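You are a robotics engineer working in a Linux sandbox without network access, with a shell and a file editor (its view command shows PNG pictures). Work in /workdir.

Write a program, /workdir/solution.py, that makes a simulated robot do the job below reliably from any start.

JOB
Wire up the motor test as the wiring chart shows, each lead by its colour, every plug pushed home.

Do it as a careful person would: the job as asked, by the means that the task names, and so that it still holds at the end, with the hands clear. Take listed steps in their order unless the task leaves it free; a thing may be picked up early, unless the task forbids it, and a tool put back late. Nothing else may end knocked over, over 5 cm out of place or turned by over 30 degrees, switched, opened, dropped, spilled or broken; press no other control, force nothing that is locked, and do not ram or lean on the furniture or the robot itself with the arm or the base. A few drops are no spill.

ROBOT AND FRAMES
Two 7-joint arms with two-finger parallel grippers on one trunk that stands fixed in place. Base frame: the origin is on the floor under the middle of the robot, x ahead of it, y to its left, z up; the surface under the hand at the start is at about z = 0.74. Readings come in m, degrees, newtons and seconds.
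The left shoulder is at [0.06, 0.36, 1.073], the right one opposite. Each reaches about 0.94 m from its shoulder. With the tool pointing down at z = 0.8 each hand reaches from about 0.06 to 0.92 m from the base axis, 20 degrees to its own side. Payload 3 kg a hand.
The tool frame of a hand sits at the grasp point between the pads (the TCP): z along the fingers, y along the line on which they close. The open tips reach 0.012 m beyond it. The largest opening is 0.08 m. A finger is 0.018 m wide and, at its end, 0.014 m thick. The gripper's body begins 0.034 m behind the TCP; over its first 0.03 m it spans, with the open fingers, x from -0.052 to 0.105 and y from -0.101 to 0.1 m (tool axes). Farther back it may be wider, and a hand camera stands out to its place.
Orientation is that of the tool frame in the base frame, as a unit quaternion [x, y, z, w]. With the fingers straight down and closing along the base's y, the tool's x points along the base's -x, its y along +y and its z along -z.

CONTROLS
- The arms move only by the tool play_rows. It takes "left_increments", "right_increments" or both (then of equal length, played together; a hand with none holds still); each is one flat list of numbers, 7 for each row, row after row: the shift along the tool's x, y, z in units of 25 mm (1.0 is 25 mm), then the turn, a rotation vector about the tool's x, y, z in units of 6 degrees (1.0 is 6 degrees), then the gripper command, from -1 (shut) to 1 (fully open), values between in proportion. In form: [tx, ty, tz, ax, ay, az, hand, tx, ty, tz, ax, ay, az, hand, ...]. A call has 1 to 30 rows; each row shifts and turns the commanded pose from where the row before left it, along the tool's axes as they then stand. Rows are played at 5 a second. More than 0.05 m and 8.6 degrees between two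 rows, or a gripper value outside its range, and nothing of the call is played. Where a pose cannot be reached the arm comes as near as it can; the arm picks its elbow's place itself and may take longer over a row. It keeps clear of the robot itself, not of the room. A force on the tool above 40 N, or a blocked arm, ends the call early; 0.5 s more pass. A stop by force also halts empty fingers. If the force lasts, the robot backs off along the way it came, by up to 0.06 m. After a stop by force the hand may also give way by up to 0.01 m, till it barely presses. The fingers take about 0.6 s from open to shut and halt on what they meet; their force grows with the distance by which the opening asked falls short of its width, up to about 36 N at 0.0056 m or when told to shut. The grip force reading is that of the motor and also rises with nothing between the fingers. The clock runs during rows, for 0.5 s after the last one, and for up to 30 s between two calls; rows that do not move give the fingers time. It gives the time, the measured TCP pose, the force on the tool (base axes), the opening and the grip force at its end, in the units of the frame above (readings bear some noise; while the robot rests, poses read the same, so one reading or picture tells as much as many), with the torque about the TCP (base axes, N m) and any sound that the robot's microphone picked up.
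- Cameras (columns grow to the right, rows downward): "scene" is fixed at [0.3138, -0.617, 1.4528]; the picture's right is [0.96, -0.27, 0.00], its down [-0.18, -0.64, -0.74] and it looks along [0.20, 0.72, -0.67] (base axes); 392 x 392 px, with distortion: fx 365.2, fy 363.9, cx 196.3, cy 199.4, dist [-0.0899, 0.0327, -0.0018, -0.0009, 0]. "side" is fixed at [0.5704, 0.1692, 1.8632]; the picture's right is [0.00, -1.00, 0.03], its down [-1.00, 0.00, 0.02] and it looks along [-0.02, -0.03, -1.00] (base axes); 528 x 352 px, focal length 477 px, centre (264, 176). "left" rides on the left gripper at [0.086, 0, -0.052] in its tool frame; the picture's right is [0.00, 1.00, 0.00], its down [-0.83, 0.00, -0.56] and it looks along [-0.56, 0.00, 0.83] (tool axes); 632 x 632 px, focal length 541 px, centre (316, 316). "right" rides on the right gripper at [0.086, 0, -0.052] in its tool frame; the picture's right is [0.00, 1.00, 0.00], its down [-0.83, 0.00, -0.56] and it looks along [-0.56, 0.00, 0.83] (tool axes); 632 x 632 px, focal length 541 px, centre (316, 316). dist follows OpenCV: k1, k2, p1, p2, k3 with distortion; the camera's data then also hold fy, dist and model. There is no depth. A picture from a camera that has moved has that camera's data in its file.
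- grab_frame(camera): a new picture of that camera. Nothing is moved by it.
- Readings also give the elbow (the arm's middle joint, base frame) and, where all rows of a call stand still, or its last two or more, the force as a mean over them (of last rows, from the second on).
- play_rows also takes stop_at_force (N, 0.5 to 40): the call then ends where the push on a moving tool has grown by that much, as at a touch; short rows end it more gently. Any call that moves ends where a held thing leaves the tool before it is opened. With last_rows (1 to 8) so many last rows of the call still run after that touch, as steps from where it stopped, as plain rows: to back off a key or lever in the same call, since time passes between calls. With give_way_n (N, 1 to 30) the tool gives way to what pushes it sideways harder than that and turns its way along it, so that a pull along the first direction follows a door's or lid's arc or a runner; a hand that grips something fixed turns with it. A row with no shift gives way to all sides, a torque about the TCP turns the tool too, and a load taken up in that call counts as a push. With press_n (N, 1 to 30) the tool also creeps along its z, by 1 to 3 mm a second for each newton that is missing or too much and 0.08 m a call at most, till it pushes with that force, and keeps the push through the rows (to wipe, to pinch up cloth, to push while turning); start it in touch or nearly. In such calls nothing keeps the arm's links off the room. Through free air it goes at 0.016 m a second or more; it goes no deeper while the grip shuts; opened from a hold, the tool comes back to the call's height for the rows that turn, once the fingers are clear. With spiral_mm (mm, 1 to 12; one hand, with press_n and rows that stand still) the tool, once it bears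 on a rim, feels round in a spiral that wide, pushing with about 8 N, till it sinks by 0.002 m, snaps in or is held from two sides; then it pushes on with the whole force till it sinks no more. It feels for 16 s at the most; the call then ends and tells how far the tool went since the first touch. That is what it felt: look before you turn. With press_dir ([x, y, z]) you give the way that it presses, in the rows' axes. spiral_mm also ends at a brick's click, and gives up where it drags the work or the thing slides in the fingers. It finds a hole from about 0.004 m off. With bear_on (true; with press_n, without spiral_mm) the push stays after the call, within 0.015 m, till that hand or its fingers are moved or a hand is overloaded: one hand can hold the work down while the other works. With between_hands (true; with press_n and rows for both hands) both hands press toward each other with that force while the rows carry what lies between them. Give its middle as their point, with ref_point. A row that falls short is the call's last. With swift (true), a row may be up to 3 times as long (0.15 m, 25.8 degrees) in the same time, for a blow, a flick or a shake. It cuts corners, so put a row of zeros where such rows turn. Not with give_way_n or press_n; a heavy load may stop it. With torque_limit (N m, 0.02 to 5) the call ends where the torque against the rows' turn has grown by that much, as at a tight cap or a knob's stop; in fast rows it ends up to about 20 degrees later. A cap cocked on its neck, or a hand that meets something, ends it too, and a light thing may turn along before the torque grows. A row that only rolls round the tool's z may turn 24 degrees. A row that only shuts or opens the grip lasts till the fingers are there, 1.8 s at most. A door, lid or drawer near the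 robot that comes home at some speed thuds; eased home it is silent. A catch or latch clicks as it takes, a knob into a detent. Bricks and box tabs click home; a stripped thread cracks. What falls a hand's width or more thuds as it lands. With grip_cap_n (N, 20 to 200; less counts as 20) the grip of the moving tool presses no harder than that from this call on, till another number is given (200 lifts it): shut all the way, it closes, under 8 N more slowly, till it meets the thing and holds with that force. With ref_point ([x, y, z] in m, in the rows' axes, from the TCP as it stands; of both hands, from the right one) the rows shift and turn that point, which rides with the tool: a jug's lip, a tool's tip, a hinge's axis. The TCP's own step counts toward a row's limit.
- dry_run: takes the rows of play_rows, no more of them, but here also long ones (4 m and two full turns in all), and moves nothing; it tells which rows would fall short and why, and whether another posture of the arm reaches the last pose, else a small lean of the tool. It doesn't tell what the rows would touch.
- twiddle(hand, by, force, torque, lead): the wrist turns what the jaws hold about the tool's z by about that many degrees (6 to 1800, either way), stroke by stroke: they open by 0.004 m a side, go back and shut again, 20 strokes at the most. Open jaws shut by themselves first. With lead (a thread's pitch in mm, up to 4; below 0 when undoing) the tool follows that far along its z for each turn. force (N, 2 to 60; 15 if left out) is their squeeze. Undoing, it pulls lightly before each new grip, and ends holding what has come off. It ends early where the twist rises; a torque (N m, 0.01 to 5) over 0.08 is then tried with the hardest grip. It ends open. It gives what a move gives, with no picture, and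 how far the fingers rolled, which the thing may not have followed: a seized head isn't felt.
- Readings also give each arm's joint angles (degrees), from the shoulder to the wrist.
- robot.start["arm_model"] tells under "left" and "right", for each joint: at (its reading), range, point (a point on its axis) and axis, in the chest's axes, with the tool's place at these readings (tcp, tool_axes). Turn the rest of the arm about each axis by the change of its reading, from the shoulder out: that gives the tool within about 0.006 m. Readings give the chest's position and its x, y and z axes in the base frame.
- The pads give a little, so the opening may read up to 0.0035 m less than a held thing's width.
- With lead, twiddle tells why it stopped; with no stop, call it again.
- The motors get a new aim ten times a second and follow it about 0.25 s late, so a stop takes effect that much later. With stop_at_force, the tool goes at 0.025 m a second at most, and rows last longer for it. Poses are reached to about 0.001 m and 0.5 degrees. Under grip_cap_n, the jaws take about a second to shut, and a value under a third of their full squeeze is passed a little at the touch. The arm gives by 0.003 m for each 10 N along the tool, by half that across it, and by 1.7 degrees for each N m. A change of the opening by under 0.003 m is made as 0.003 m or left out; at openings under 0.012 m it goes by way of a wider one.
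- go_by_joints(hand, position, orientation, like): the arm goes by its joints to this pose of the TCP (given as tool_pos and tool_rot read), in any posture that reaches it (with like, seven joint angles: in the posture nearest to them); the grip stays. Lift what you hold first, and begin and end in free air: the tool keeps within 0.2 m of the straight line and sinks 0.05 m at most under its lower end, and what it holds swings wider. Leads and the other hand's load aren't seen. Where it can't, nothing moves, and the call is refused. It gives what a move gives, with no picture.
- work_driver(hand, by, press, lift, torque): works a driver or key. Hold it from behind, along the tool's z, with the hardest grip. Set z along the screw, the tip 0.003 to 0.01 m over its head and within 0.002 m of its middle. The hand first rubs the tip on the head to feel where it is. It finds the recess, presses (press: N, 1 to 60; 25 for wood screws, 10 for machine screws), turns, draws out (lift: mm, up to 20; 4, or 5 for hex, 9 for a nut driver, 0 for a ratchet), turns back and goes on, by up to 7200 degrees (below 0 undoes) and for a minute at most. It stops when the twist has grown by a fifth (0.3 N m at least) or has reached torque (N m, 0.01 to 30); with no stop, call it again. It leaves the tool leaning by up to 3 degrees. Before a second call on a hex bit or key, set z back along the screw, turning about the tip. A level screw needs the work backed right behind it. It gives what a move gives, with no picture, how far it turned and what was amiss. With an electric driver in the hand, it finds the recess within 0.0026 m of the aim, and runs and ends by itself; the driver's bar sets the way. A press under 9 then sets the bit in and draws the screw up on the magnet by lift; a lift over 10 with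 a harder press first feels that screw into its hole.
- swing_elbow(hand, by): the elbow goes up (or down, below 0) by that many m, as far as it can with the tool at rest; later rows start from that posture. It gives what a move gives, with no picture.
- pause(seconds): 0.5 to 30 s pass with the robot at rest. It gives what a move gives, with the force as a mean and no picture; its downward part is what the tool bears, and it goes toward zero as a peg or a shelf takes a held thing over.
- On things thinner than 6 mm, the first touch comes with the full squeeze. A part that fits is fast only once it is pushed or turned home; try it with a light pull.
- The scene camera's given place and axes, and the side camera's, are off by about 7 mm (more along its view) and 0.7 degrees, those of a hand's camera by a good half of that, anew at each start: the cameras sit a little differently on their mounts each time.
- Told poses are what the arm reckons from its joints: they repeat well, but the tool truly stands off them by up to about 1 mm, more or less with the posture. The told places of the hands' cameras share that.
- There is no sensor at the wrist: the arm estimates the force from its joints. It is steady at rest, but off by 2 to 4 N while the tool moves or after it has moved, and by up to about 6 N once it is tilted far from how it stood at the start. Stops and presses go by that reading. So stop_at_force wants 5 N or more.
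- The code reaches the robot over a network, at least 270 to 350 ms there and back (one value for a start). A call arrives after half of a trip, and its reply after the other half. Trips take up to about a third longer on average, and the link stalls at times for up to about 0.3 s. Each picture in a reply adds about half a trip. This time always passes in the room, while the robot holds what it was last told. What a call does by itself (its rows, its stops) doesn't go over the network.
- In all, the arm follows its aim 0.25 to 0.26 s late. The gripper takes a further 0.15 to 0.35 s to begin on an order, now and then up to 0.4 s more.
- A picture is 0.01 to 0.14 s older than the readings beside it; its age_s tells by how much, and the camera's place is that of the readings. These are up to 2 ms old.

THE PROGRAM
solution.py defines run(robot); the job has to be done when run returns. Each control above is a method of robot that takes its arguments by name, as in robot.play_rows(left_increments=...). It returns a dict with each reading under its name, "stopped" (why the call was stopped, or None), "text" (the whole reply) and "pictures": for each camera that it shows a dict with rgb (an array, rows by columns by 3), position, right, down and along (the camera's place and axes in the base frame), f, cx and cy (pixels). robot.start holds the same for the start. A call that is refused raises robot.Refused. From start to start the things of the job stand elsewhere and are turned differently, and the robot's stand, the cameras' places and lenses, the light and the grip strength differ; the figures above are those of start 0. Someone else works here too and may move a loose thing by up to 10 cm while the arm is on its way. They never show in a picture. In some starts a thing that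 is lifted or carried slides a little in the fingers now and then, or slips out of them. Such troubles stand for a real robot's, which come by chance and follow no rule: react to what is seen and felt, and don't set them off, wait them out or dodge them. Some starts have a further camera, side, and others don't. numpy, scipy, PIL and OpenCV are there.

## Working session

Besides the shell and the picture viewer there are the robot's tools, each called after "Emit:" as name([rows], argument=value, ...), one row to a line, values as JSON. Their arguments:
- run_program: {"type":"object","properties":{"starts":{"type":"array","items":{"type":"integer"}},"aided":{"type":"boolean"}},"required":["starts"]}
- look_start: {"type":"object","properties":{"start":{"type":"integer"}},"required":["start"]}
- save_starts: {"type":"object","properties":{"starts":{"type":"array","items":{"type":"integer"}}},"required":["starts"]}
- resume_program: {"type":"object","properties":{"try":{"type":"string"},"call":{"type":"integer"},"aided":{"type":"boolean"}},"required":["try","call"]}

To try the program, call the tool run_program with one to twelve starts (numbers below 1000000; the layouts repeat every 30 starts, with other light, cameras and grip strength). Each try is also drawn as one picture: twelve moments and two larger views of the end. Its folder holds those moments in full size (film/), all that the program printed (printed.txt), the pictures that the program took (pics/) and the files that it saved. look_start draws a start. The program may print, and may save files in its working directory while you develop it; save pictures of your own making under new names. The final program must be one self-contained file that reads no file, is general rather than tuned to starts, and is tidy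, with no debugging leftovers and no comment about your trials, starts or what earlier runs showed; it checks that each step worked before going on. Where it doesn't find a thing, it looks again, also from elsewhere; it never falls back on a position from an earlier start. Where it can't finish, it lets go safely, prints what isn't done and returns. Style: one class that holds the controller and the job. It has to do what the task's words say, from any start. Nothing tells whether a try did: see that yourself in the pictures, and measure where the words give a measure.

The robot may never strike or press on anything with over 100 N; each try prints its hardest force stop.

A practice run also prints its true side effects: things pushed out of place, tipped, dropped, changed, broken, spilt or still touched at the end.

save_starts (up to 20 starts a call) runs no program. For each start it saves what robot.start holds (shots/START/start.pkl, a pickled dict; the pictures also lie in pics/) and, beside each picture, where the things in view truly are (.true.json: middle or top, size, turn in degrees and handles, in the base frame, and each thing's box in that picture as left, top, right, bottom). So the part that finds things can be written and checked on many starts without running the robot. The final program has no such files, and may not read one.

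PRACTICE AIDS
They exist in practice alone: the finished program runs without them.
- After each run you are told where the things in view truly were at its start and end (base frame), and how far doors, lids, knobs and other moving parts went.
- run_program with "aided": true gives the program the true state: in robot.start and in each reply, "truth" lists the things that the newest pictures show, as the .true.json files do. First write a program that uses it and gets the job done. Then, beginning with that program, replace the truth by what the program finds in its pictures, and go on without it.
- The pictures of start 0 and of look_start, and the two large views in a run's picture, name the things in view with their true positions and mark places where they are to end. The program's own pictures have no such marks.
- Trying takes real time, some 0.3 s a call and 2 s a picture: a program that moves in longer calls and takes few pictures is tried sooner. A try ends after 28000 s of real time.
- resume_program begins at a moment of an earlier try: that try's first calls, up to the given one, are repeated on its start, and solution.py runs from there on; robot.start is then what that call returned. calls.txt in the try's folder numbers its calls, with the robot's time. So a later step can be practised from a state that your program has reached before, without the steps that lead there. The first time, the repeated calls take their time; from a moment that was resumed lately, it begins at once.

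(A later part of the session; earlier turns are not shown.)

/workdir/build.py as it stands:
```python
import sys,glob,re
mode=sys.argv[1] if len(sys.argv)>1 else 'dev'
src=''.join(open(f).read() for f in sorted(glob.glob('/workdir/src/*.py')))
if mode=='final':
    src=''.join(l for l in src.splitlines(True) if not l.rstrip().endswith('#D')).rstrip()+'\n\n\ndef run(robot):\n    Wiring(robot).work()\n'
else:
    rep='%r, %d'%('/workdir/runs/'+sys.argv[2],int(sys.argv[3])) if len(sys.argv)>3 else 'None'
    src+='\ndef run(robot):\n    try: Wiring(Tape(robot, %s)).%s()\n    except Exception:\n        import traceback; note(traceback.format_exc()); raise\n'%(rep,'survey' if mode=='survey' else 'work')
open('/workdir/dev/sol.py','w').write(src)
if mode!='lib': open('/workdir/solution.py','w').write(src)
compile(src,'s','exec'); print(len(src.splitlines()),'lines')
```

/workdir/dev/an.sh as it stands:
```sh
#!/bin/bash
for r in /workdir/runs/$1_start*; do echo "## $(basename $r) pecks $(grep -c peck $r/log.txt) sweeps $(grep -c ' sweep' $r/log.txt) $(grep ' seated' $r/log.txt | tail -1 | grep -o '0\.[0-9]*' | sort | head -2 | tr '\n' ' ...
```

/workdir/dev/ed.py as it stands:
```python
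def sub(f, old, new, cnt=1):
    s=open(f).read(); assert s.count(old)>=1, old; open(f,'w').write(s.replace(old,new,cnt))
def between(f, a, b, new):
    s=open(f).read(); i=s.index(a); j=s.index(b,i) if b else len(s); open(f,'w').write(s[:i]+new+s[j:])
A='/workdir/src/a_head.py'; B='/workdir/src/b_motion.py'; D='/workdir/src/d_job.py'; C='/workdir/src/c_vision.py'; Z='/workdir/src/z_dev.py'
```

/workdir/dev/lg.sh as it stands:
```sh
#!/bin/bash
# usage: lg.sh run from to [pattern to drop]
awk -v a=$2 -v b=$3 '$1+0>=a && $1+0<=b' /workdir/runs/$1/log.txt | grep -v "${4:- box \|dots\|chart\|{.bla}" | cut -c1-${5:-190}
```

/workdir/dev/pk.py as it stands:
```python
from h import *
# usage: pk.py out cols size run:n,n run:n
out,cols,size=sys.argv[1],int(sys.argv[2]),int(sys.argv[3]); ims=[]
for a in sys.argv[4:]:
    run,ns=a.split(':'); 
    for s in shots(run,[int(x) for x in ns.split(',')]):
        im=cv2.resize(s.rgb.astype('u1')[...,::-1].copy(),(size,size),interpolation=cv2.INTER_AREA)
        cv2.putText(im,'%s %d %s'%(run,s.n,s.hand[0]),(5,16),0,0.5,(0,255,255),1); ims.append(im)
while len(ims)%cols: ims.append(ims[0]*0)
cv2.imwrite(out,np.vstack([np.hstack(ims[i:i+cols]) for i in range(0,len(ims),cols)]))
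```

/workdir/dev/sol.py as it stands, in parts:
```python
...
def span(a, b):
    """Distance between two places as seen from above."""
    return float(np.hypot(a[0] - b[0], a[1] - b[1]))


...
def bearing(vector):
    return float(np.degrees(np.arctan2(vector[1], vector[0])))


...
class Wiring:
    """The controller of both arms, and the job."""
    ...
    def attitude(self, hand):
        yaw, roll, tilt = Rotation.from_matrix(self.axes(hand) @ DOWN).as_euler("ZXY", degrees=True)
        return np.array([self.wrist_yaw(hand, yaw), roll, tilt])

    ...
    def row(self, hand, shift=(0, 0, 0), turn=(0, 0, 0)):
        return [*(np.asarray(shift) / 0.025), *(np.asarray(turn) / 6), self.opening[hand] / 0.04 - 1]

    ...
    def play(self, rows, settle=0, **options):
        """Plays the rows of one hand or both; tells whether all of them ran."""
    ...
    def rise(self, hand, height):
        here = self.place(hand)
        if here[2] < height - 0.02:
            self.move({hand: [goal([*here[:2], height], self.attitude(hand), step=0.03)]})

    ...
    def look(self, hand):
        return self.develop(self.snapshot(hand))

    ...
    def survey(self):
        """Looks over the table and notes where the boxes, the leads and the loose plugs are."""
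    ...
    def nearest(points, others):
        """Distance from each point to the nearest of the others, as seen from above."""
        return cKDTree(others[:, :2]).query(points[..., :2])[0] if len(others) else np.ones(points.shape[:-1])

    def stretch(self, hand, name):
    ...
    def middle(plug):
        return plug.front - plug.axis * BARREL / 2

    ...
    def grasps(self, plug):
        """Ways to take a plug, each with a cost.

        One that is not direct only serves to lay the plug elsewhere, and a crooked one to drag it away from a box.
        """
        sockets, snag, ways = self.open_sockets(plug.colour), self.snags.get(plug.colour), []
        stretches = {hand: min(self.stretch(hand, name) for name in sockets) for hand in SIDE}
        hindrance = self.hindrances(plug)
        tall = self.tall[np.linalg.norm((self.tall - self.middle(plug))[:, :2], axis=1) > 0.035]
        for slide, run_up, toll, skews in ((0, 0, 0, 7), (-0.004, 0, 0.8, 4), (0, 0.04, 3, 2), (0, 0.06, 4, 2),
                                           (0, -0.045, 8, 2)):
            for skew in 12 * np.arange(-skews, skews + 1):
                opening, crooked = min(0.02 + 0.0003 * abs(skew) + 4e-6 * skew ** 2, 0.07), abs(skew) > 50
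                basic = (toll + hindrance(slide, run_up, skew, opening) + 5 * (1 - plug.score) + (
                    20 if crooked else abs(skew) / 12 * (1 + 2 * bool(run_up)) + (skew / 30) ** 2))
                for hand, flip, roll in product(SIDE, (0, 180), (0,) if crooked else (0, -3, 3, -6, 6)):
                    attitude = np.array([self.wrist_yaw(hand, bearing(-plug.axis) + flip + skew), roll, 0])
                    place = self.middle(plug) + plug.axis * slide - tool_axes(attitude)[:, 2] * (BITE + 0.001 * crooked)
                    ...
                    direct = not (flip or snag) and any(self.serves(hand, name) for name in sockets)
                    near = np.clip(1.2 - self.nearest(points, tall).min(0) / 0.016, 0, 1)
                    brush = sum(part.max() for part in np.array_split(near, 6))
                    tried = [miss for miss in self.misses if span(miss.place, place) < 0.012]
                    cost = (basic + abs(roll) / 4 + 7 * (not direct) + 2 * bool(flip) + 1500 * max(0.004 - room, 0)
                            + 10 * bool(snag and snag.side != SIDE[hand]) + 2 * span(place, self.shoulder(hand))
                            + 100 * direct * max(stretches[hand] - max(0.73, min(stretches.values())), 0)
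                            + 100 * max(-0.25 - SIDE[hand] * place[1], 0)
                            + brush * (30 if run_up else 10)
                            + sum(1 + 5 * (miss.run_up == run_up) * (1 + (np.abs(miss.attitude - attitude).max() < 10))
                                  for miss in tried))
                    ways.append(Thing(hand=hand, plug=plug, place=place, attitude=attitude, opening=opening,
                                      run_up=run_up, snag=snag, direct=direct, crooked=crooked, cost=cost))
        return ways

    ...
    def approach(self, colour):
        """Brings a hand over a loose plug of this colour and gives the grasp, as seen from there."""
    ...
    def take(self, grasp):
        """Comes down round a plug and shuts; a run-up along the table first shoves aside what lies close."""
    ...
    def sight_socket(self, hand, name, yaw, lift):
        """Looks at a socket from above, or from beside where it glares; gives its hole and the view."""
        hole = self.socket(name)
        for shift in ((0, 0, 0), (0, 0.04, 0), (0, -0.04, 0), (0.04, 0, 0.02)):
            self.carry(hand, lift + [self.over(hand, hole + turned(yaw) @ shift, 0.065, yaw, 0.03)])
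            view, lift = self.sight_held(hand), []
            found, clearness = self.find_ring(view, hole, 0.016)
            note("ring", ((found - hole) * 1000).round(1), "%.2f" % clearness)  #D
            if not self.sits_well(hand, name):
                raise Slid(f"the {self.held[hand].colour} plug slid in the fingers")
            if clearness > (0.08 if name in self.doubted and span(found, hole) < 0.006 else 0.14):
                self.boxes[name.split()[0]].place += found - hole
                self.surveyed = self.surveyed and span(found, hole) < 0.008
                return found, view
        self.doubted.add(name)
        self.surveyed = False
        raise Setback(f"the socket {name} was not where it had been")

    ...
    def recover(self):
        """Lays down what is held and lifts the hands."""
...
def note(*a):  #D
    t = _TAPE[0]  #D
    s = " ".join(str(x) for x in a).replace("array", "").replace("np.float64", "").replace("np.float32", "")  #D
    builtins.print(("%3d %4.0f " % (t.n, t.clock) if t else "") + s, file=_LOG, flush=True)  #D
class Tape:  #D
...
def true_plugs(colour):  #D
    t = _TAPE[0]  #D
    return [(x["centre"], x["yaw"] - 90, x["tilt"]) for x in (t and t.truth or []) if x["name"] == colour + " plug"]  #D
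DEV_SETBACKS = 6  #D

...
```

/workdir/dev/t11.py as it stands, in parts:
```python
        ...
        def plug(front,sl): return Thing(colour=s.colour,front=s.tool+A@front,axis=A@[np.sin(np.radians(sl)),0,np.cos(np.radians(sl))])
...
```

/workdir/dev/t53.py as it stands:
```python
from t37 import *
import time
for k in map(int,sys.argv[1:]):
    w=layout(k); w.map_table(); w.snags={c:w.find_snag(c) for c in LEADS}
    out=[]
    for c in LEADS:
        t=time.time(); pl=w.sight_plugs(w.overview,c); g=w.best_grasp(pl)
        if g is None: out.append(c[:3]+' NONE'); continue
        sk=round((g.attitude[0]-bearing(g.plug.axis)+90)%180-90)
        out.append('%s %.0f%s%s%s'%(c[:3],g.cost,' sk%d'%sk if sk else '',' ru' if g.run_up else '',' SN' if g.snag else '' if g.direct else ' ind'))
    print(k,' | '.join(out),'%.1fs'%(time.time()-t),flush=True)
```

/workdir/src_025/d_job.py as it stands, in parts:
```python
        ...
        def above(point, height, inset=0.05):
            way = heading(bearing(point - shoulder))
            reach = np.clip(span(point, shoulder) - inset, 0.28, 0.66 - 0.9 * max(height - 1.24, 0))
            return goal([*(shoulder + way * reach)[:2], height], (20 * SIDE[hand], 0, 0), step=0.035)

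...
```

View /workdir/v/a.png

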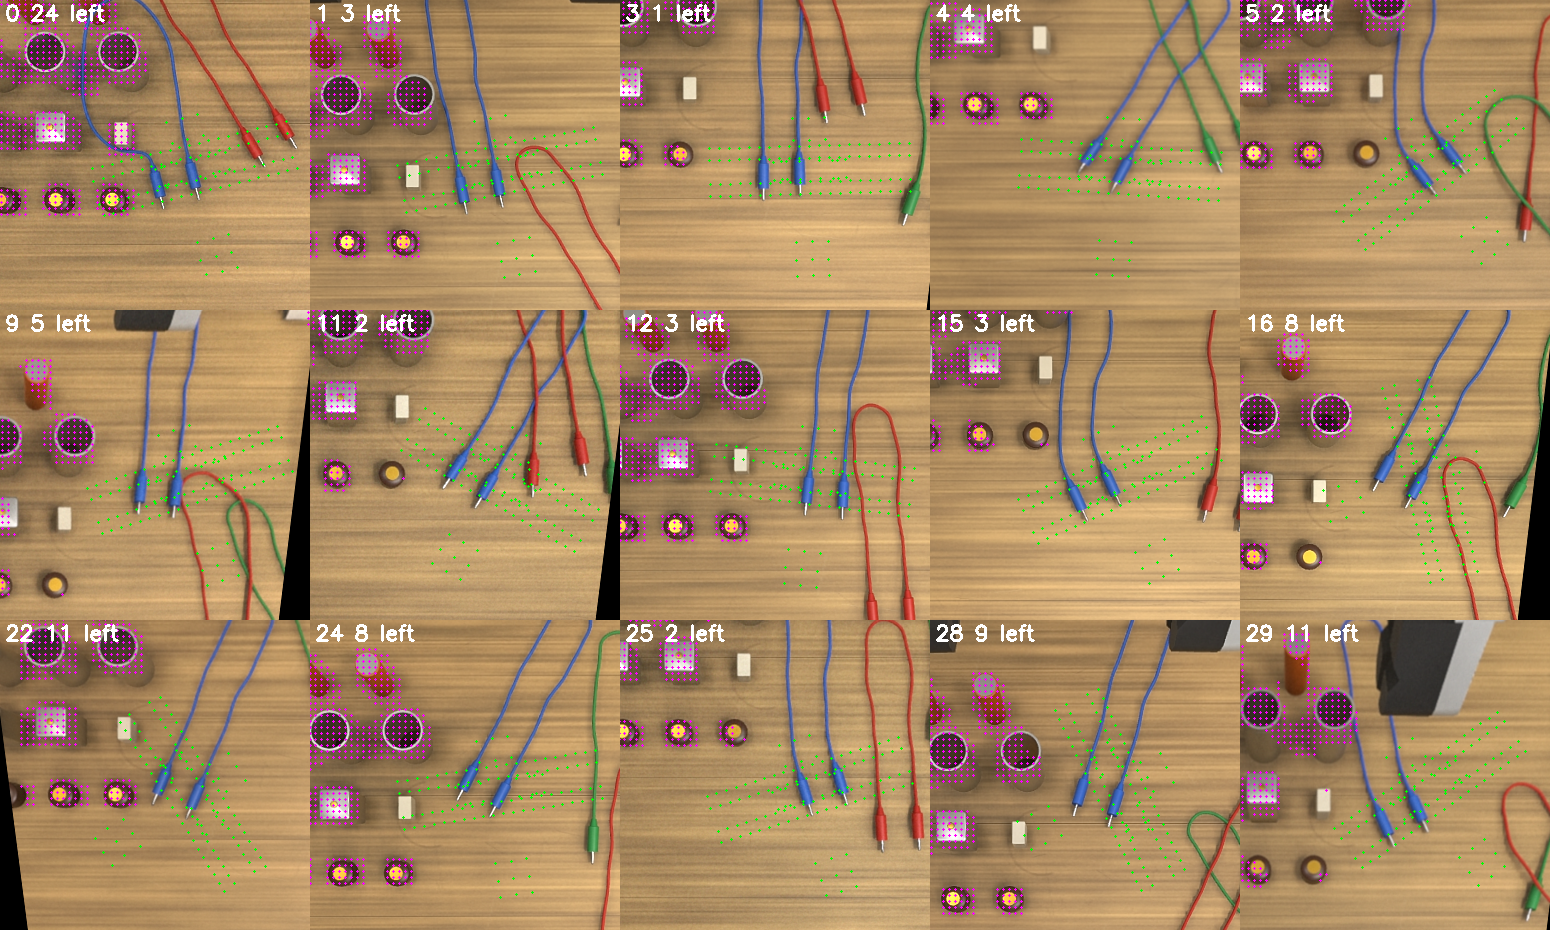

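```bash
cd /workdir/dev; python3 - <<'E'
from ed import *
sub(D,"+ brush * (30 if run_up else 10)","+ brush * (30 if run_up else 10) + 5 * (self.nearest(points[:, :16], low).min() < 0.004)")
sub(D,'''        tall = self.tall[np.linalg.norm((self.tall - self.middle(plug))[:, :2], axis=1) > 0.035]
''','''        low, tall = (points[np.linalg.norm((points - self.middle(plug))[:, :2], axis=1) > least]
                     for points, least in ((self.clutter, 0.02), (self.tall, 0.035)))
''')
sub(D,'''        """Distance from each point to the nearest of the others, as seen from above."""
        return cKDTree(others[:, :2]).query(points[..., :2])[0] if len(others) else np.ones(points.shape[:-1])
''','''        """Distance from each point to the nearest of the others, as seen from above."""
        return cKDTree(others[:, :2]).query(points[..., :2])[0] if len(others) else np.ones(points.shape[:-1])
''')
sub(D,'''        low, tall = (points[np.linalg.norm((points - self.middle(plug))[:, :2], axis=1) > least]
                     for points, least in ((self.clutter, 0.02), (self.tall, 0.035)))
''','''        low, tall = (points[np.abs(self.nearest(points, self.middle(plug)[None]) - 0.11) < width]
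                     for points, width in ((self.clutter, 0.09), (self.tall, 0.075)))
''')
sub(Z,"DEV_SETBACKS = 6","DEV_SETBACKS = 8")
E
cd ..; python3 build.py lib; cd dev; python3 t53.py 0 22 28 29; cd ..; python3 build.py dev
```

```text
1724 lines
0 bla 5 | red 1 | yel 1 | blu 24 | gre 9 SN | pur 2 0.7s
22 bla 10 SN | red 8 SN | yel 1 | blu 11 sk-36 | gre 6 sk-36 | pur 1 0.7s
28 bla 4 sk12 | red 9 SN | yel 1 | blu 9 sk-48 | gre 8 SN | pur 1 0.4s
29 bla 8 SN | red 8 SN | yel 7 sk24 | blu 11 sk12 ind | gre 13 SN | pur 2 0.4s
1724 lines
```

Emit:
run_program(starts=[29,27], aided=true)

```text
start 29: the program ran to its end; ended at 1223 s after 568 calls; force stops 0; side effects: none; picture: runs/034_start29/film.png
truly, at the start (base frame, m): red lead middle [0.652, 0.17, 0.746]; red plug middle [0.53, 0.146, 0.746], turned -89.0 degrees; red plug middle [0.531, 0.105, 0.746], turned -89.0 degrees; yellow lead middle [0.783, -0.456, 0.742]; yellow plug middle [0.652, -0.483, 0.746], turned -70.0 degrees; yellow plug middle [0.666, -0.521, 0.746], turned -70.0 degrees; blue lead middle [0.83, 0.369, 0.742]; blue plug middle [0.694, 0.356, 0.746], turned -66.0 degrees; blue plug middle [0.71, 0.319, 0.746], turned -66.0 degrees; black lead middle [0.64, -0.295, 0.742]; black plug middle [0.505, -0.314, 0.746], turned -60.0 degrees; black plug middle [0.525, -0.35, 0.746], turned -60.0 degrees; green lead middle [0.734, 0.134, 0.742]; green plug middle [0.613, 0.193, 0.746], turned -108.0 degrees; green plug middle [0.601, 0.155, 0.746], turned -108.0 degrees; purple lead middle [0.736, -0.381, 0.742]
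truly, at the end (base frame, m): red lead middle [0.76, -0.063, 0.806]; red plug middle [0.815, -0.057, 0.801], turned 35.0 degrees; red plug middle [0.794, 0.026, 0.821], turned 89.0 degrees; yellow lead middle [0.746, -0.148, 0.82]; yellow plug middle [0.805, -0.233, 0.801], turned 84.0 degrees; yellow plug middle [0.813, -0.105, 0.801], turned -167.0 degrees; blue lead middle [0.723, -0.144, 0.793]; blue plug middle [0.805, -0.177, 0.801], turned -79.0 degrees; blue plug middle [0.703, -0.103, 0.783], turned 35.0 degrees; black lead middle [0.753, 0.026, 0.8]; black plug middle [0.705, 0.087, 0.783], turned -86.0 degrees; black plug middle [0.794, 0.095, 0.821], turned -94.0 degrees; green lead middle [0.566, -0.156, 0.789]; green plug middle [0.643, -0.102, 0.783], turned -56.0 degrees; green plug middle [0.605, -0.242, 0.801], turned 97.0 degrees; purple lead middle [0.587, -0.028, 0.794]
All plugs are home as the chart shows.

start 27: the program ran to its end; ended at 1252 s after 573 calls; force stops 0; side effects: none; picture: runs/034_start27/film.png
truly, at the start (base frame, m): red lead middle [0.66, 0.39, 0.742]; red plug middle [0.537, 0.444, 0.746], turned -105.0 degrees; red plug middle [0.527, 0.405, 0.746], turned -105.0 degrees; yellow lead middle [0.675, -0.166, 0.746]; yellow plug middle [0.545, -0.137, 0.746], turned -92.0 degrees; yellow plug middle [0.544, -0.177, 0.746], turned -92.0 degrees; blue lead middle [0.741, 0.561, 0.742]; blue plug middle [0.607, 0.537, 0.746], turned -62.0 degrees; blue plug middle [0.626, 0.502, 0.746], turned -62.0 degrees; black lead middle [0.768, -0.166, 0.742]; black plug middle [0.657, -0.09, 0.746], turned -115.0 degrees; black plug middle [0.64, -0.127, 0.746], turned -115.0 degrees; green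 lead middle [0.686, 0.323, 0.742]; green plug middle [0.555, 0.353, 0.746], turned -94.0 degrees; green plug middle [0.552, 0.312, 0.746], turned -94.0 degrees; purple lead middle [0.797, -0.263, 0.742]
truly, at the end (base frame, m): red lead middle [0.73, 0.176, 0.803]; red plug middle [0.785, 0.23, 0.821], turned 97.0 degrees; red plug middle [0.791, 0.138, 0.801], turned 41.0 degrees; yellow lead middle [0.707, 0.064, 0.814]; yellow plug middle [0.795, 0.09, 0.801], turned -66.0 degrees; yellow plug middle [0.77, -0.041, 0.801], turned 97.0 degrees; blue lead middle [0.704, 0.051, 0.789]; blue plug middle [0.687, 0.114, 0.783], turned 169.0 degrees; blue plug middle [0.775, 0.015, 0.801], turned -25.0 degrees; black lead middle [0.659, 0.294, 0.821]; black plug middle [0.785, 0.3, 0.821], turned 57.0 degrees; black plug middle [0.691, 0.304, 0.783], turned 105.0 degrees; green lead middle [0.552, 0.044, 0.796]; green plug middle [0.594, -0.014, 0.801], turned -79.0 degrees; green plug middle [0.626, 0.116, 0.783], turned -140.0 degrees; purple lead middle [0.606, 0.168, 0.805]
All plugs are home as the chart shows.
```

```bash
cd /workdir; dev/an.sh 034 130; for r in 034_start29 034_start27; do grep -E " home | insert " runs/$r/log.txt | cut -c1-80 | tail -10; done; grep " spot " runs/034_start29/log.txt | cut -c1-110
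```

```text
## 034_start27 pecks 28 sweeps 0 0.91 0.94 
 21   55 outward {'stand', 'supply'} 9 [0.8233 0.3956 0.811 ] 0.85
341  755 SLID the socket ammeter NEG was not where it had been
354  789 SETBACK the socket ammeter NEG was not where it had been 
## 034_start29 pecks 30 sweeps 1 0.89 0.92 
 21   54 outward {'supply', 'stand'} 8 [0.8013 0.1889 0.81  ] 0.85
206  456 outward {'voltmeter'} 9 [ 0.6396 -0.3294  0.791 ] 0.85
485 1051 STOP stopped in row 15 (right hand): the force on the tool changed by as much as was asked; the commanded pose now lies o
385  843 insert ammeter NEG right yaw 180.5010630214384
400  870 home ammeter NEG True [-0.1  0.3 14.6] tip_error 1.8
425  927 insert supply POS left yaw -180.0
442  957 home supply POS True [-1.2 -0.  14.4] tip_error 2.4
468 1013 insert switch IN right yaw 153.60380434894577
478 1035 home switch IN True [-0.3  0.3 13.7] tip_error 1.5
503 1090 insert ammeter POS right yaw 181.6954826294508
513 1111 home ammeter POS True [ 0.2  0.2 13.9] tip_error 1.5
538 1165 insert switch OUT right yaw 180.76684226676042
550 1189 home switch OUT True [ 0.1  0.2 14. ] tip_error 1.5
396  878 insert ammeter NEG left yaw -180.0
406  900 home ammeter NEG True [ 0.1 -0.1 13.7] tip_error 2.4
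430  953 insert supply POS left yaw -182.1471161100635
445  980 home supply POS True [-0.6  0.1 15. ] tip_error 3.1
471 1035 insert switch IN left yaw -148.75231784998672
484 1060 home switch IN True [-0.2  0.3 13.7] tip_error 2.9
509 1116 insert ammeter POS right yaw 180.0
519 1138 home ammeter POS True [ 0.5  0.1 13.4] tip_error 1.7
543 1192 insert switch OUT left yaw -177.23756709751854
553 1214 home switch OUT True [ 0.2 -0.1 13.9] tip_error 2.9
 31   83 spot [0.44  0.02  0.746] cost 0.0 room 0.115 apart 0.115 anchor 0.240 cramped 0.000
 33   88 spot [0.44  0.26  0.746] cost 0.0 room 0.115 apart 0.136 anchor 0.240 cramped 0.000
 64  157 spot [ 0.48  -0.04   0.746] cost 0.0 room 0.140 apart 0.093 anchor 0.240 cramped 0.000
136  309 spot [0.5   0.02  0.746] cost 0.0 room 0.120 apart 0.065 anchor 0.232 cramped 0.000
210  466 spot [ 0.5   -0.04   0.746] cost 0.0 room 0.118 apart 0.154 anchor 0.239 cramped 0.000
212  471 spot [ 0.46  -0.28   0.746] cost 0.0 room 0.122 apart 0.275 anchor 0.243 cramped 0.000
245  546 spot [ 0.5   -0.04   0.746] cost 0.0 room 0.118 apart 0.082 anchor 0.239 cramped 0.000
315  694 spot [ 0.48  -0.02   0.746] cost 0.0 room 0.138 apart 0.094 anchor 0.237 cramped 0.000
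316  698 spot [ 0.44  -0.06   0.746] cost 0.9 room 0.115 apart 0.114 anchor 0.057 cramped 0.000
334  742 spot [ 0.48  -0.02   0.746] cost 0.0 room 0.138 apart 0.094 anchor 0.237 cramped 0.000
412  900 spot [0.5   0.02  0.746] cost 0.3 room 0.120 apart 0.065 anchor 0.292 cramped 0.000
490 1063 spot [ 0.66  -0.42   0.746] cost 0.0 room 0.153 apart 0.176 anchor 0.237 cramped 0.000
```

View /workdir/runs/034_start29/film.png

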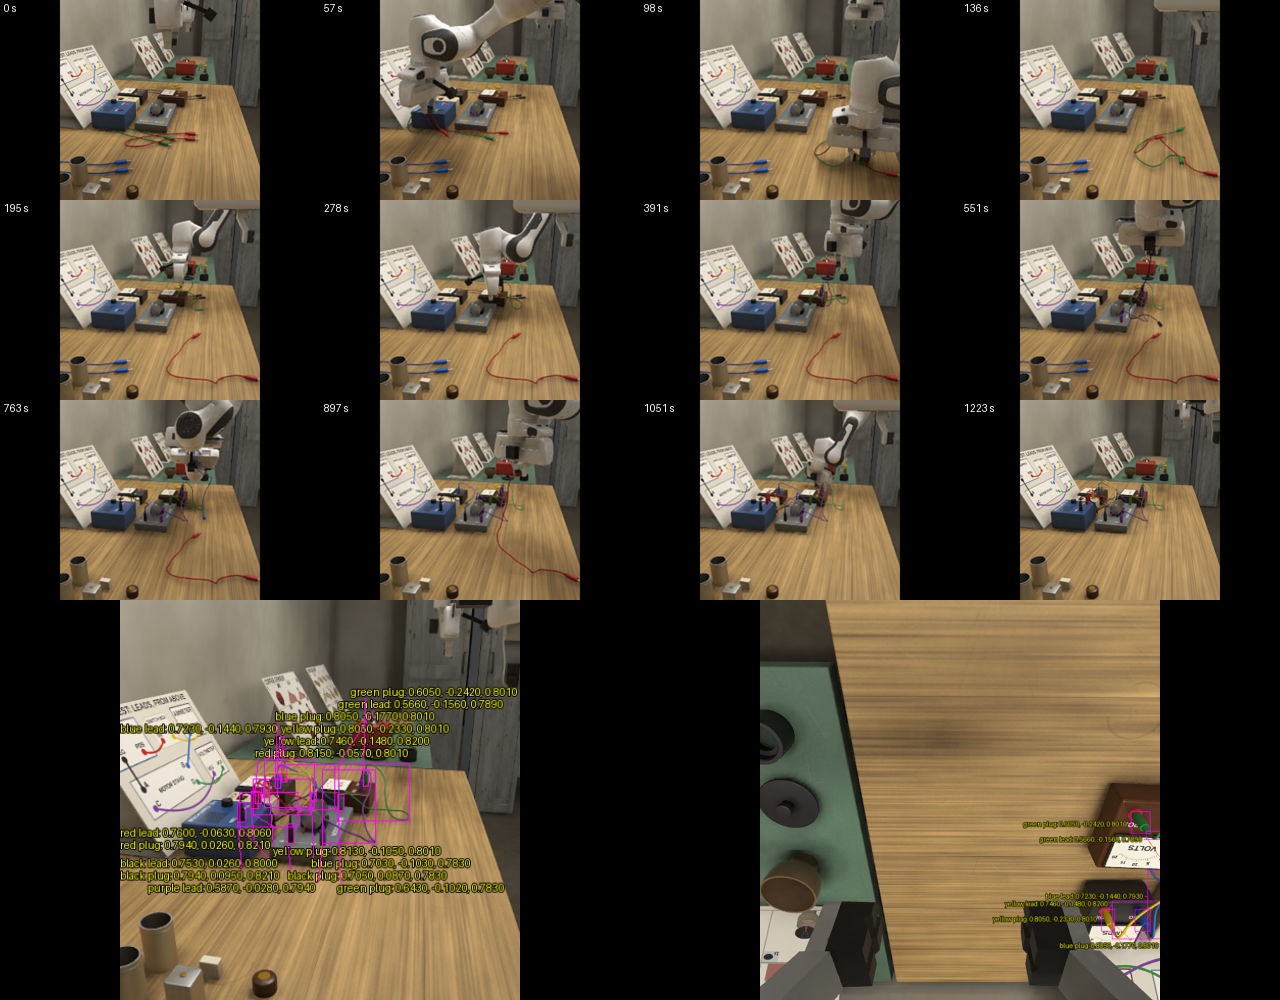

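```bash
cd /workdir; for r in 034_start29 034_start27 033_start29 033_start28; do echo $r; ls -l --time-style=full-iso runs/$r | awk '{print $7,$9}' | cut -c1-8,19- | tr '\n' ' '; echo; done; uptime; df -h /workdir | tail -1; du -sh runs; ps aux --sort=-%cpu | head -5 | cut -c1-150
```

```text
034_start29
  00:00:00 calls.txt 22:52:52 film 00:00:00 film.png 22:51:57 log.txt 22:51:48 pics 22:51:57 printed.txt 21:58:38 solution.py 22:51:57 tape.pkl 
034_start27
  00:00:00 calls.txt 22:52:25 film 00:00:00 film.png 22:51:28 log.txt 22:51:21 pics 22:51:28 printed.txt 21:58:37 solution.py 22:51:28 tape.pkl 
033_start29
  00:00:00 calls.txt 21:39:04 film 00:00:00 film.png 21:37:57 log.txt 21:37:52 pics 21:37:57 printed.txt 20:28:30 solution.py 21:37:57 tape.pkl 
033_start28
  00:00:00 calls.txt 21:14:40 film 00:00:00 film.png 21:13:52 log.txt 21:13:44 pics 21:13:52 printed.txt 20:28:26 solution.py 21:13:52 tape.pkl 
 22:53:29 up 12:42,  0 users,  load average: 0.09, 0.06, 0.08
/dev/vda        252G  8.3G   73G  11% /
6.3G	runs
USER       PID %CPU %MEM    VSZ   RSS TTY      STAT START   TIME COMMAND
root      8966  0.4  0.0      0     0 ?        I    19:41   0:49 [kdamond.0]
root         1  0.3  0.3  66940 14884 ?        S<Ll 10:10   2:45 /process_api --firecracker-init --addr 0.0.0.0:2024 --max-ws-buffer-size 32768 --bloc
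root        43  0.0  0.0      0     0 ?        SN   10:10   0:13 [khugepaged]
```

```bash
cd /workdir; dev/lg.sh 034_start27 329 356 'hindr\|box' 200 | sed -E 's/ q \[.*//; s/ +/ /g' | grep -v "fingers" | cut -c1-150 | head -40;  grep -E " ring " runs/034_start27/log.txt | awk '$1>390 && $1<410'; cd dev; python3 pk.py ../v/a.png 4 390 034_start27:335,337,339,341
```

```text
331 734 move right [0.5391 0.0002 1.0449] [ 90. 0. -79.] err [ 0.3 -0.6 0. ] F [ 2.1 -2.3 -0.1] w 0.0265
332 739 move left [0.539 0.0917 1.018 ] [45. 0. 0.] err [ 0.9 1.1 -0.3] F [-2.1 1.5 0.3] w 0.0112
332 739 move right [ 0.42 -0.48 1.1 ] [90. 0. 0.] err [-1. 0.9 -0.2] F [-0.3 0.1 0.4] w 0.0265
332 739 insert ammeter NEG left yaw -180.0
333 746 swing left [0.7715 0.0166 0.9668] [-180. 0. 9.] [ 26 47 0 66 -5 60 -151] None
334 747 move left [0.7715 0.0166 0.8878] [-180. 0. 9.] err [0. 0.8 0.3] F [0.4 1. 2.1] w 0.0112
335 747 held score 3.75 sides 0.58 face 0.90 front [-1.6 -0.6 21.3] slant -8.9 TRUE [[0.9, 0.4, 10.4, -160.0, 0]]
335 747 ring [ 0.1 -0.4 0. ] 0.09
336 750 move left [ 0.771 -0.024 0.8885] [-180. 0. 9.] err [-0. -0.3 -0.7] F [-0.4 2.1 1.1] w 0.0112
337 750 held score 3.93 sides 0.50 face 1.00 front [-1.5 0.1 20.4] slant -9.8 TRUE [[0.6, 0.7, 9.0, -160.0, 0]]
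337 750 ring [12.3 -3.4 0. ] 0.05
338 752 move left [0.7709 0.0567 0.8875] [-180. 0. 10.] err [-0.3 -0.3 1.1] F [-1.1 1.5 0.4] w 0.0112
339 752 held score 3.49 sides 0.62 face 1.00 front [-1.9 -0.8 21.5] slant -8.5 TRUE [[0.8, -0.6, 9.9, -160.0, 1]]
339 752 ring [12.6 11.8 0. ] 0.04
340 755 move left [0.7314 0.0157 0.9088] [-180. 0. 9.] err [ 0.2 0.1 -0.1] F [-2.8 1.3 -0.5] w 0.0112
341 755 held score 3.90 sides 0.58 face 1.00 front [-2.4 -0.4 21.7] slant -9.6 TRUE [[0.9, 0.8, 10.0, -160.0, 0]]
341 755 ring [ 0. -0.5 0. ] 0.08
341 755 SLID the socket ammeter NEG was not where it had been
342 758 move left [0.7316 0.0158 0.97 ] [-180. 0. 9.] err [ 0.7 0.4 -0.3] F [-1.8 0.9 1.3] w 0.0112
343 764 swing left [0.7323 0.0162 0.9697] [35. 0. 0.] [31 44 -6 68 4 68 60] None
344 770 move left [0.5362 0.0922 1.0173] [ 90. 0. 132.] err [-0.4 -1.4 1.1] F [-3.9 1.7 0.9] w 0.0112
344 770 move right [ 0.5366 -0.134 1.0875] [ 90. 0. -75.] err [ 1. -0.4 -0.6] F [ 2.3 -1.6 0.6] w 0.0265
345 770 held score 3.94 sides 0.67 face 1.00 front [-2.1 -1.2 20.6] slant -9.6 TRUE [[0.5, -0.2, 10.9, 79.0, 122]]
346 774 move right [0.537 0.0584 1.0356] [ 90. 0. -78.] err [-0.3 -0.7 -0.5] F [ 3. -1.5 0.6] w 0.0265
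349 780 move left [0.537 0.0896 1.0291] [90. 0. 32.] err [ 0.5 -0.3 0. ] F [-1.7 2.8 -0.3] w 0.0302
350 780 held score 0.00 sides 0.75 face 0.14 front [13.7 0.5 6.9] slant 89.9 TRUE [[2.8, 1.5, 5.4, 80.0, 122]]
353 785 move right [ 0.537 -0.0003 1.0481] [ 90. 0. -78.] err [ 0.1 0.2 -0.4] F [ 3.6 -2. 0. ] w 0.0265
354 789 move left [0.5375 0.0899 1.0288] [45. 0. 0.] err [0. 0. 0.1] F [-2.4 1. -0.4] w 0.0109
354 789 move right [ 0.42 -0.48 1.1 ] [90. 0. 0.] err [-0.4 -0.1 1.8] F [-0.1 0. 1.1] w 0.0265
354 789 SETBACK the socket ammeter NEG was not where it had been 
354 789 spot [0.46 0.04 0.746] cost 0.0 room 0.117 apart 0.183 anchor 0.239 cramped 0.000
355 792 swing left [0.46 0.04 0.97] [18. 0. 0.] [ 22 2 16 133 -1 46 58] None
356 793 move left [0.46 0.04 0.7929] [18. 0. 0.] err [ 0.5 -0.5 1.3] F [-1.4 1.8 1. ] w 0.0109
399  886 ring [-0.1 -0.8  0. ] 0.11
401  889 ring [0.6 0.1 0. ] 0.20
```

View /workdir/v/a.png

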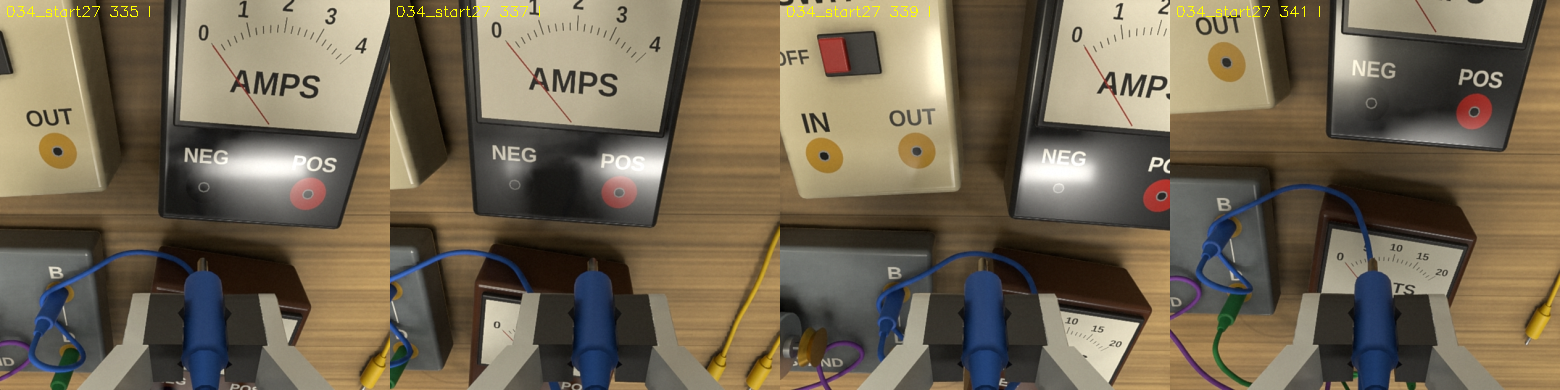

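```bash
cd /workdir/dev; python3 - <<'E'
from ed import *
sub(D,"if clearness > (0.08 if name in self.doubted and span(found, hole) < 0.006 else 0.14):","if clearness > (0.07 if span(found, hole) < (0.006 if name in self.doubted else 0.0025) else 0.14):")
E
cd ..; python3 build.py lib; cat build.py; cat > dev/x4.py <<'E'

def run(robot):
    w = Wiring(Tape(robot)); w.survey(); k = int(os.getcwd().split("start")[1]); orig = w.grasps
    for i, colour in enumerate(("yellow", "red", "purple", "blue")):
        want = (60, 72, 84, 72)[(i + k) % 4]
        def grasps(plug):
            return [g for g in orig(plug) if abs(abs((g.attitude[0] - bearing(g.plug.axis) + 90) % 180 - 90) - want) < 2]
        w.grasps = grasps
        try:
            g = w.approach(colour); note("XBEFORE", colour, want, g.hand, true_plugs(colour))
            w.take(g); w.rise(g.hand, 0.86); w.look(g.hand); w.play({g.hand: [w.row(g.hand)]}); note("XAFTER", true_plugs(colour))
            w.recover()
        except Setback as s:
            note("XSETBACK", s)
E
cat dev/sol.py dev/x4.py > solution.py
```

```text
1724 lines
import sys,glob,re
mode=sys.argv[1] if len(sys.argv)>1 else 'dev'
src=''.join(open(f).read() for f in sorted(glob.glob('/workdir/src/*.py')))
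if mode=='final':
    src=''.join(l for l in src.splitlines(True) if not l.rstrip().endswith('#D')).rstrip()+'\n\n\ndef run(robot):\n    Wiring(robot).work()\n'
else:
    rep='%r, %d'%('/workdir/runs/'+sys.argv[2],int(sys.argv[3])) if len(sys.argv)>3 else 'None'
    src+='\ndef run(robot):\n    try: Wiring(Tape(robot, %s)).%s()\n    except Exception:\n        import traceback; note(traceback.format_exc()); raise\n'%(rep,'survey' if mode=='survey' else 'work')
open('/workdir/dev/sol.py','w').write(src)
if mode!='lib': open('/workdir/solution.py','w').write(src)
compile(src,'s','exec'); print(len(src.splitlines()),'lines')
```

Emit:
run_program(starts=[36,39,48,53], aided=true)

```text
start 36: the program ran to its end; ended at 167 s after 69 calls; force stops 1, the hardest at 40 N; side effects: none; picture: runs/035_start36/film.png
truly, at the start (base frame, m): red lead middle [0.696, 0.452, 0.742]; red plug middle [0.568, 0.493, 0.746], turned -99.0 degrees; red plug middle [0.562, 0.453, 0.746], turned -99.0 degrees; yellow lead middle [0.584, -0.304, 0.742]; yellow plug middle [0.454, -0.273, 0.746], turned -95.0 degrees; yellow plug middle [0.45, -0.313, 0.746], turned -95.0 degrees; blue lead middle [0.557, 0.562, 0.742]; blue plug middle [0.424, 0.582, 0.746], turned -90.0 degrees; blue plug middle [0.424, 0.542, 0.746], turned -90.0 degrees; black lead middle [0.672, -0.212, 0.742]; black plug middle [0.583, -0.112, 0.746], turned -130.0 degrees; black plug middle [0.557, -0.143, 0.746], turned -130.0 degrees; green lead middle [0.477, 0.378, 0.742]; green plug middle [0.344, 0.348, 0.746], turned -59.0 degrees; green plug middle [0.365, 0.313, 0.746], turned -59.0 degrees; purple lead middle [0.532, -0.109, 0.745]
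truly, at the end (base frame, m): red lead middle [0.663, 0.459, 0.742]; red plug middle [0.54, 0.558, 0.746], turned -130.0 degrees; red plug middle [0.553, 0.453, 0.746], turned -127.0 degrees; yellow lead middle [0.531, -0.328, 0.742]; yellow plug middle [0.392, -0.276, 0.746], turned -114.0 degrees; yellow plug middle [0.421, -0.325, 0.746], turned -122.0 degrees; blue lead middle [0.507, 0.592, 0.742]; blue plug middle [0.396, 0.607, 0.746], turned -83.0 degrees; blue plug middle [0.369, 0.561, 0.746], turned -47.0 degrees; black lead middle [0.672, -0.213, 0.742]; black plug middle [0.583, -0.112, 0.746], turned -130.0 degrees; black plug middle [0.557, -0.143, 0.746], turned -129.0 degrees; green lead middle [0.477, 0.378, 0.742]; green plug middle [0.344, 0.348, 0.746], turned -59.0 degrees; green plug middle [0.365, 0.313, 0.746], turned -59.0 degrees; purple lead middle [0.53, -0.141, 0.745]

start 39: the program ran to its end; ended at 155 s after 67 calls; force stops 0; side effects: none; picture: runs/035_start39/film.png
truly, at the start (base frame, m): red lead middle [0.576, 0.254, 0.743]; red plug middle [0.425, 0.257, 0.746], turned -82.0 degrees; red plug middle [0.467, 0.226, 0.746], turned -94.0 degrees; yellow lead middle [0.626, -0.418, 0.744]; yellow plug middle [0.493, -0.453, 0.746], turned -70.0 degrees; yellow plug middle [0.515, -0.489, 0.746], turned -72.0 degrees; blue lead middle [0.776, 0.305, 0.742]; blue plug middle [0.647, 0.34, 0.746], turned -97.0 degrees; blue plug middle [0.642, 0.301, 0.746], turned -97.0 degrees; black lead middle [0.71, -0.345, 0.743]; black plug middle [0.582, -0.287, 0.746], turned -107.0 degrees; black plug middle [0.583, -0.328, 0.746], turned -107.0 degrees; green lead middle [0.543, 0.193, 0.742];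 green plug middle [0.415, 0.166, 0.746], turned -76.0 degrees; green plug middle [0.424, 0.126, 0.746], turned -67.0 degrees; purple lead middle [0.569, -0.4, 0.744]
truly, at the end (base frame, m): red lead middle [0.549, 0.264, 0.743]; red plug middle [0.392, 0.315, 0.746], turned -113.0 degrees; red plug middle [0.461, 0.221, 0.746], turned -110.0 degrees; yellow lead middle [0.574, -0.469, 0.744]; yellow plug middle [0.435, -0.479, 0.746], turned -108.0 degrees; yellow plug middle [0.469, -0.512, 0.746], turned -91.0 degrees; blue lead middle [0.763, 0.324, 0.742]; blue plug middle [0.639, 0.372, 0.746], turned -101.0 degrees; blue plug middle [0.636, 0.358, 0.746], turned -111.0 degrees; black lead middle [0.682, -0.381, 0.743]; black plug middle [0.582, -0.287, 0.746], turned -107.0 degrees; black plug middle [0.57, -0.329, 0.746], turned -145.0 degrees; green lead middle [0.543, 0.193, 0.742]; green plug middle [0.415, 0.166, 0.746], turned -77.0 degrees; green plug middle [0.424, 0.126, 0.746], turned -67.0 degrees; purple lead middle [0.549, -0.438, 0.744]

start 48: the program ran to its end; ended at 158 s after 68 calls; force stops 0; side effects: none; picture: runs/035_start48/film.png
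truly, at the start (base frame, m): red lead middle [0.551, 0.368, 0.742]; red plug middle [0.43, 0.311, 0.746], turned -56.0 degrees; red plug middle [0.452, 0.278, 0.746], turned -56.0 degrees; yellow lead middle [0.609, -0.359, 0.742]; yellow plug middle [0.472, -0.358, 0.746], turned -68.0 degrees; yellow plug middle [0.487, -0.395, 0.746], turned -68.0 degrees; blue lead middle [0.593, 0.464, 0.742]; blue plug middle [0.456, 0.459, 0.746], turned -69.0 degrees; blue plug middle [0.471, 0.421, 0.746], turned -69.0 degrees; black lead middle [0.569, -0.288, 0.742]; black plug middle [0.453, -0.22, 0.746], turned -112.0 degrees; black plug middle [0.438, -0.257, 0.746], turned -112.0 degrees; green lead middle [0.571, 0.159, 0.742]; green plug middle [0.449, 0.216, 0.746], turned -106.0 degrees; green plug middle [0.438, 0.177, 0.746], turned -106.0 degrees; purple lead middle [0.698, -0.298, 0.743]
truly, at the end (base frame, m): red lead middle [0.529, 0.321, 0.742]; red plug middle [0.407, 0.36, 0.746], turned -85.0 degrees; red plug middle [0.396, 0.334, 0.746], turned -118.0 degrees; yellow lead middle [0.566, -0.407, 0.742]; yellow plug middle [0.416, -0.368, 0.746], turned -92.0 degrees; yellow plug middle [0.461, -0.405, 0.746], turned -98.0 degrees; blue lead middle [0.556, 0.488, 0.743]; blue plug middle [0.434, 0.478, 0.746], turned -53.0 degrees; blue plug middle [0.433, 0.44, 0.746], turned -46.0 degrees; black lead middle [0.563, -0.321, 0.742]; black plug middle [0.454, -0.22, 0.746], turned -113.0 degrees; black plug middle [0.459, -0.277, 0.746], turned -138.0 degrees; green lead middle [0.571, 0.159, 0.742]; green plug middle [0.449, 0.216, 0.746], turned -106.0 degrees; green plug middle [0.438, 0.177, 0.746], turned -106.0 degrees; purple lead middle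 [0.692, -0.323, 0.743]

start 53: the program ran to its end; ended at 176 s after 75 calls; force stops 0; side effects: none; picture: runs/035_start53/film.png
truly, at the start (base frame, m): red lead middle [0.751, 0.36, 0.742]; red plug middle [0.618, 0.379, 0.746], turned -90.0 degrees; red plug middle [0.619, 0.339, 0.746], turned -90.0 degrees; yellow lead middle [0.489, -0.222, 0.745]; yellow plug middle [0.353, -0.213, 0.746], turned -69.0 degrees; yellow plug middle [0.367, -0.25, 0.746], turned -69.0 degrees; blue lead middle [0.524, 0.31, 0.742]; blue plug middle [0.392, 0.331, 0.746], turned -90.0 degrees; blue plug middle [0.391, 0.291, 0.746], turned -90.0 degrees; black lead middle [0.514, -0.201, 0.744]; black plug middle [0.404, -0.123, 0.746], turned -107.0 degrees; black plug middle [0.392, -0.161, 0.746], turned -107.0 degrees; green lead middle [0.621, 0.242, 0.743]; green plug middle [0.504, 0.307, 0.746], turned -111.0 degrees; green plug middle [0.489, 0.27, 0.746], turned -111.0 degrees; purple lead middle [0.566, -0.242, 0.742]
truly, at the end (base frame, m): red lead middle [0.756, 0.382, 0.742]; red plug middle [0.624, 0.415, 0.746], turned -97.0 degrees; red plug middle [0.629, 0.401, 0.746], turned -108.0 degrees; yellow lead middle [0.468, -0.305, 0.746]; yellow plug middle [0.351, -0.213, 0.746], turned -96.0 degrees; yellow plug middle [0.343, -0.303, 0.746], turned -120.0 degrees; blue lead middle [0.507, 0.323, 0.742]; blue plug middle [0.366, 0.383, 0.746], turned -116.0 degrees; blue plug middle [0.39, 0.29, 0.746], turned -96.0 degrees; black lead middle [0.51, -0.208, 0.744]; black plug middle [0.404, -0.124, 0.746], turned -109.0 degrees; black plug middle [0.392, -0.161, 0.746], turned -109.0 degrees; green lead middle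 [0.621, 0.242, 0.743]; green plug middle [0.5, 0.298, 0.746], turned -101.0 degrees; green plug middle [0.489, 0.27, 0.746], turned -111.0 degrees; purple lead middle [0.548, -0.275, 0.742]
```

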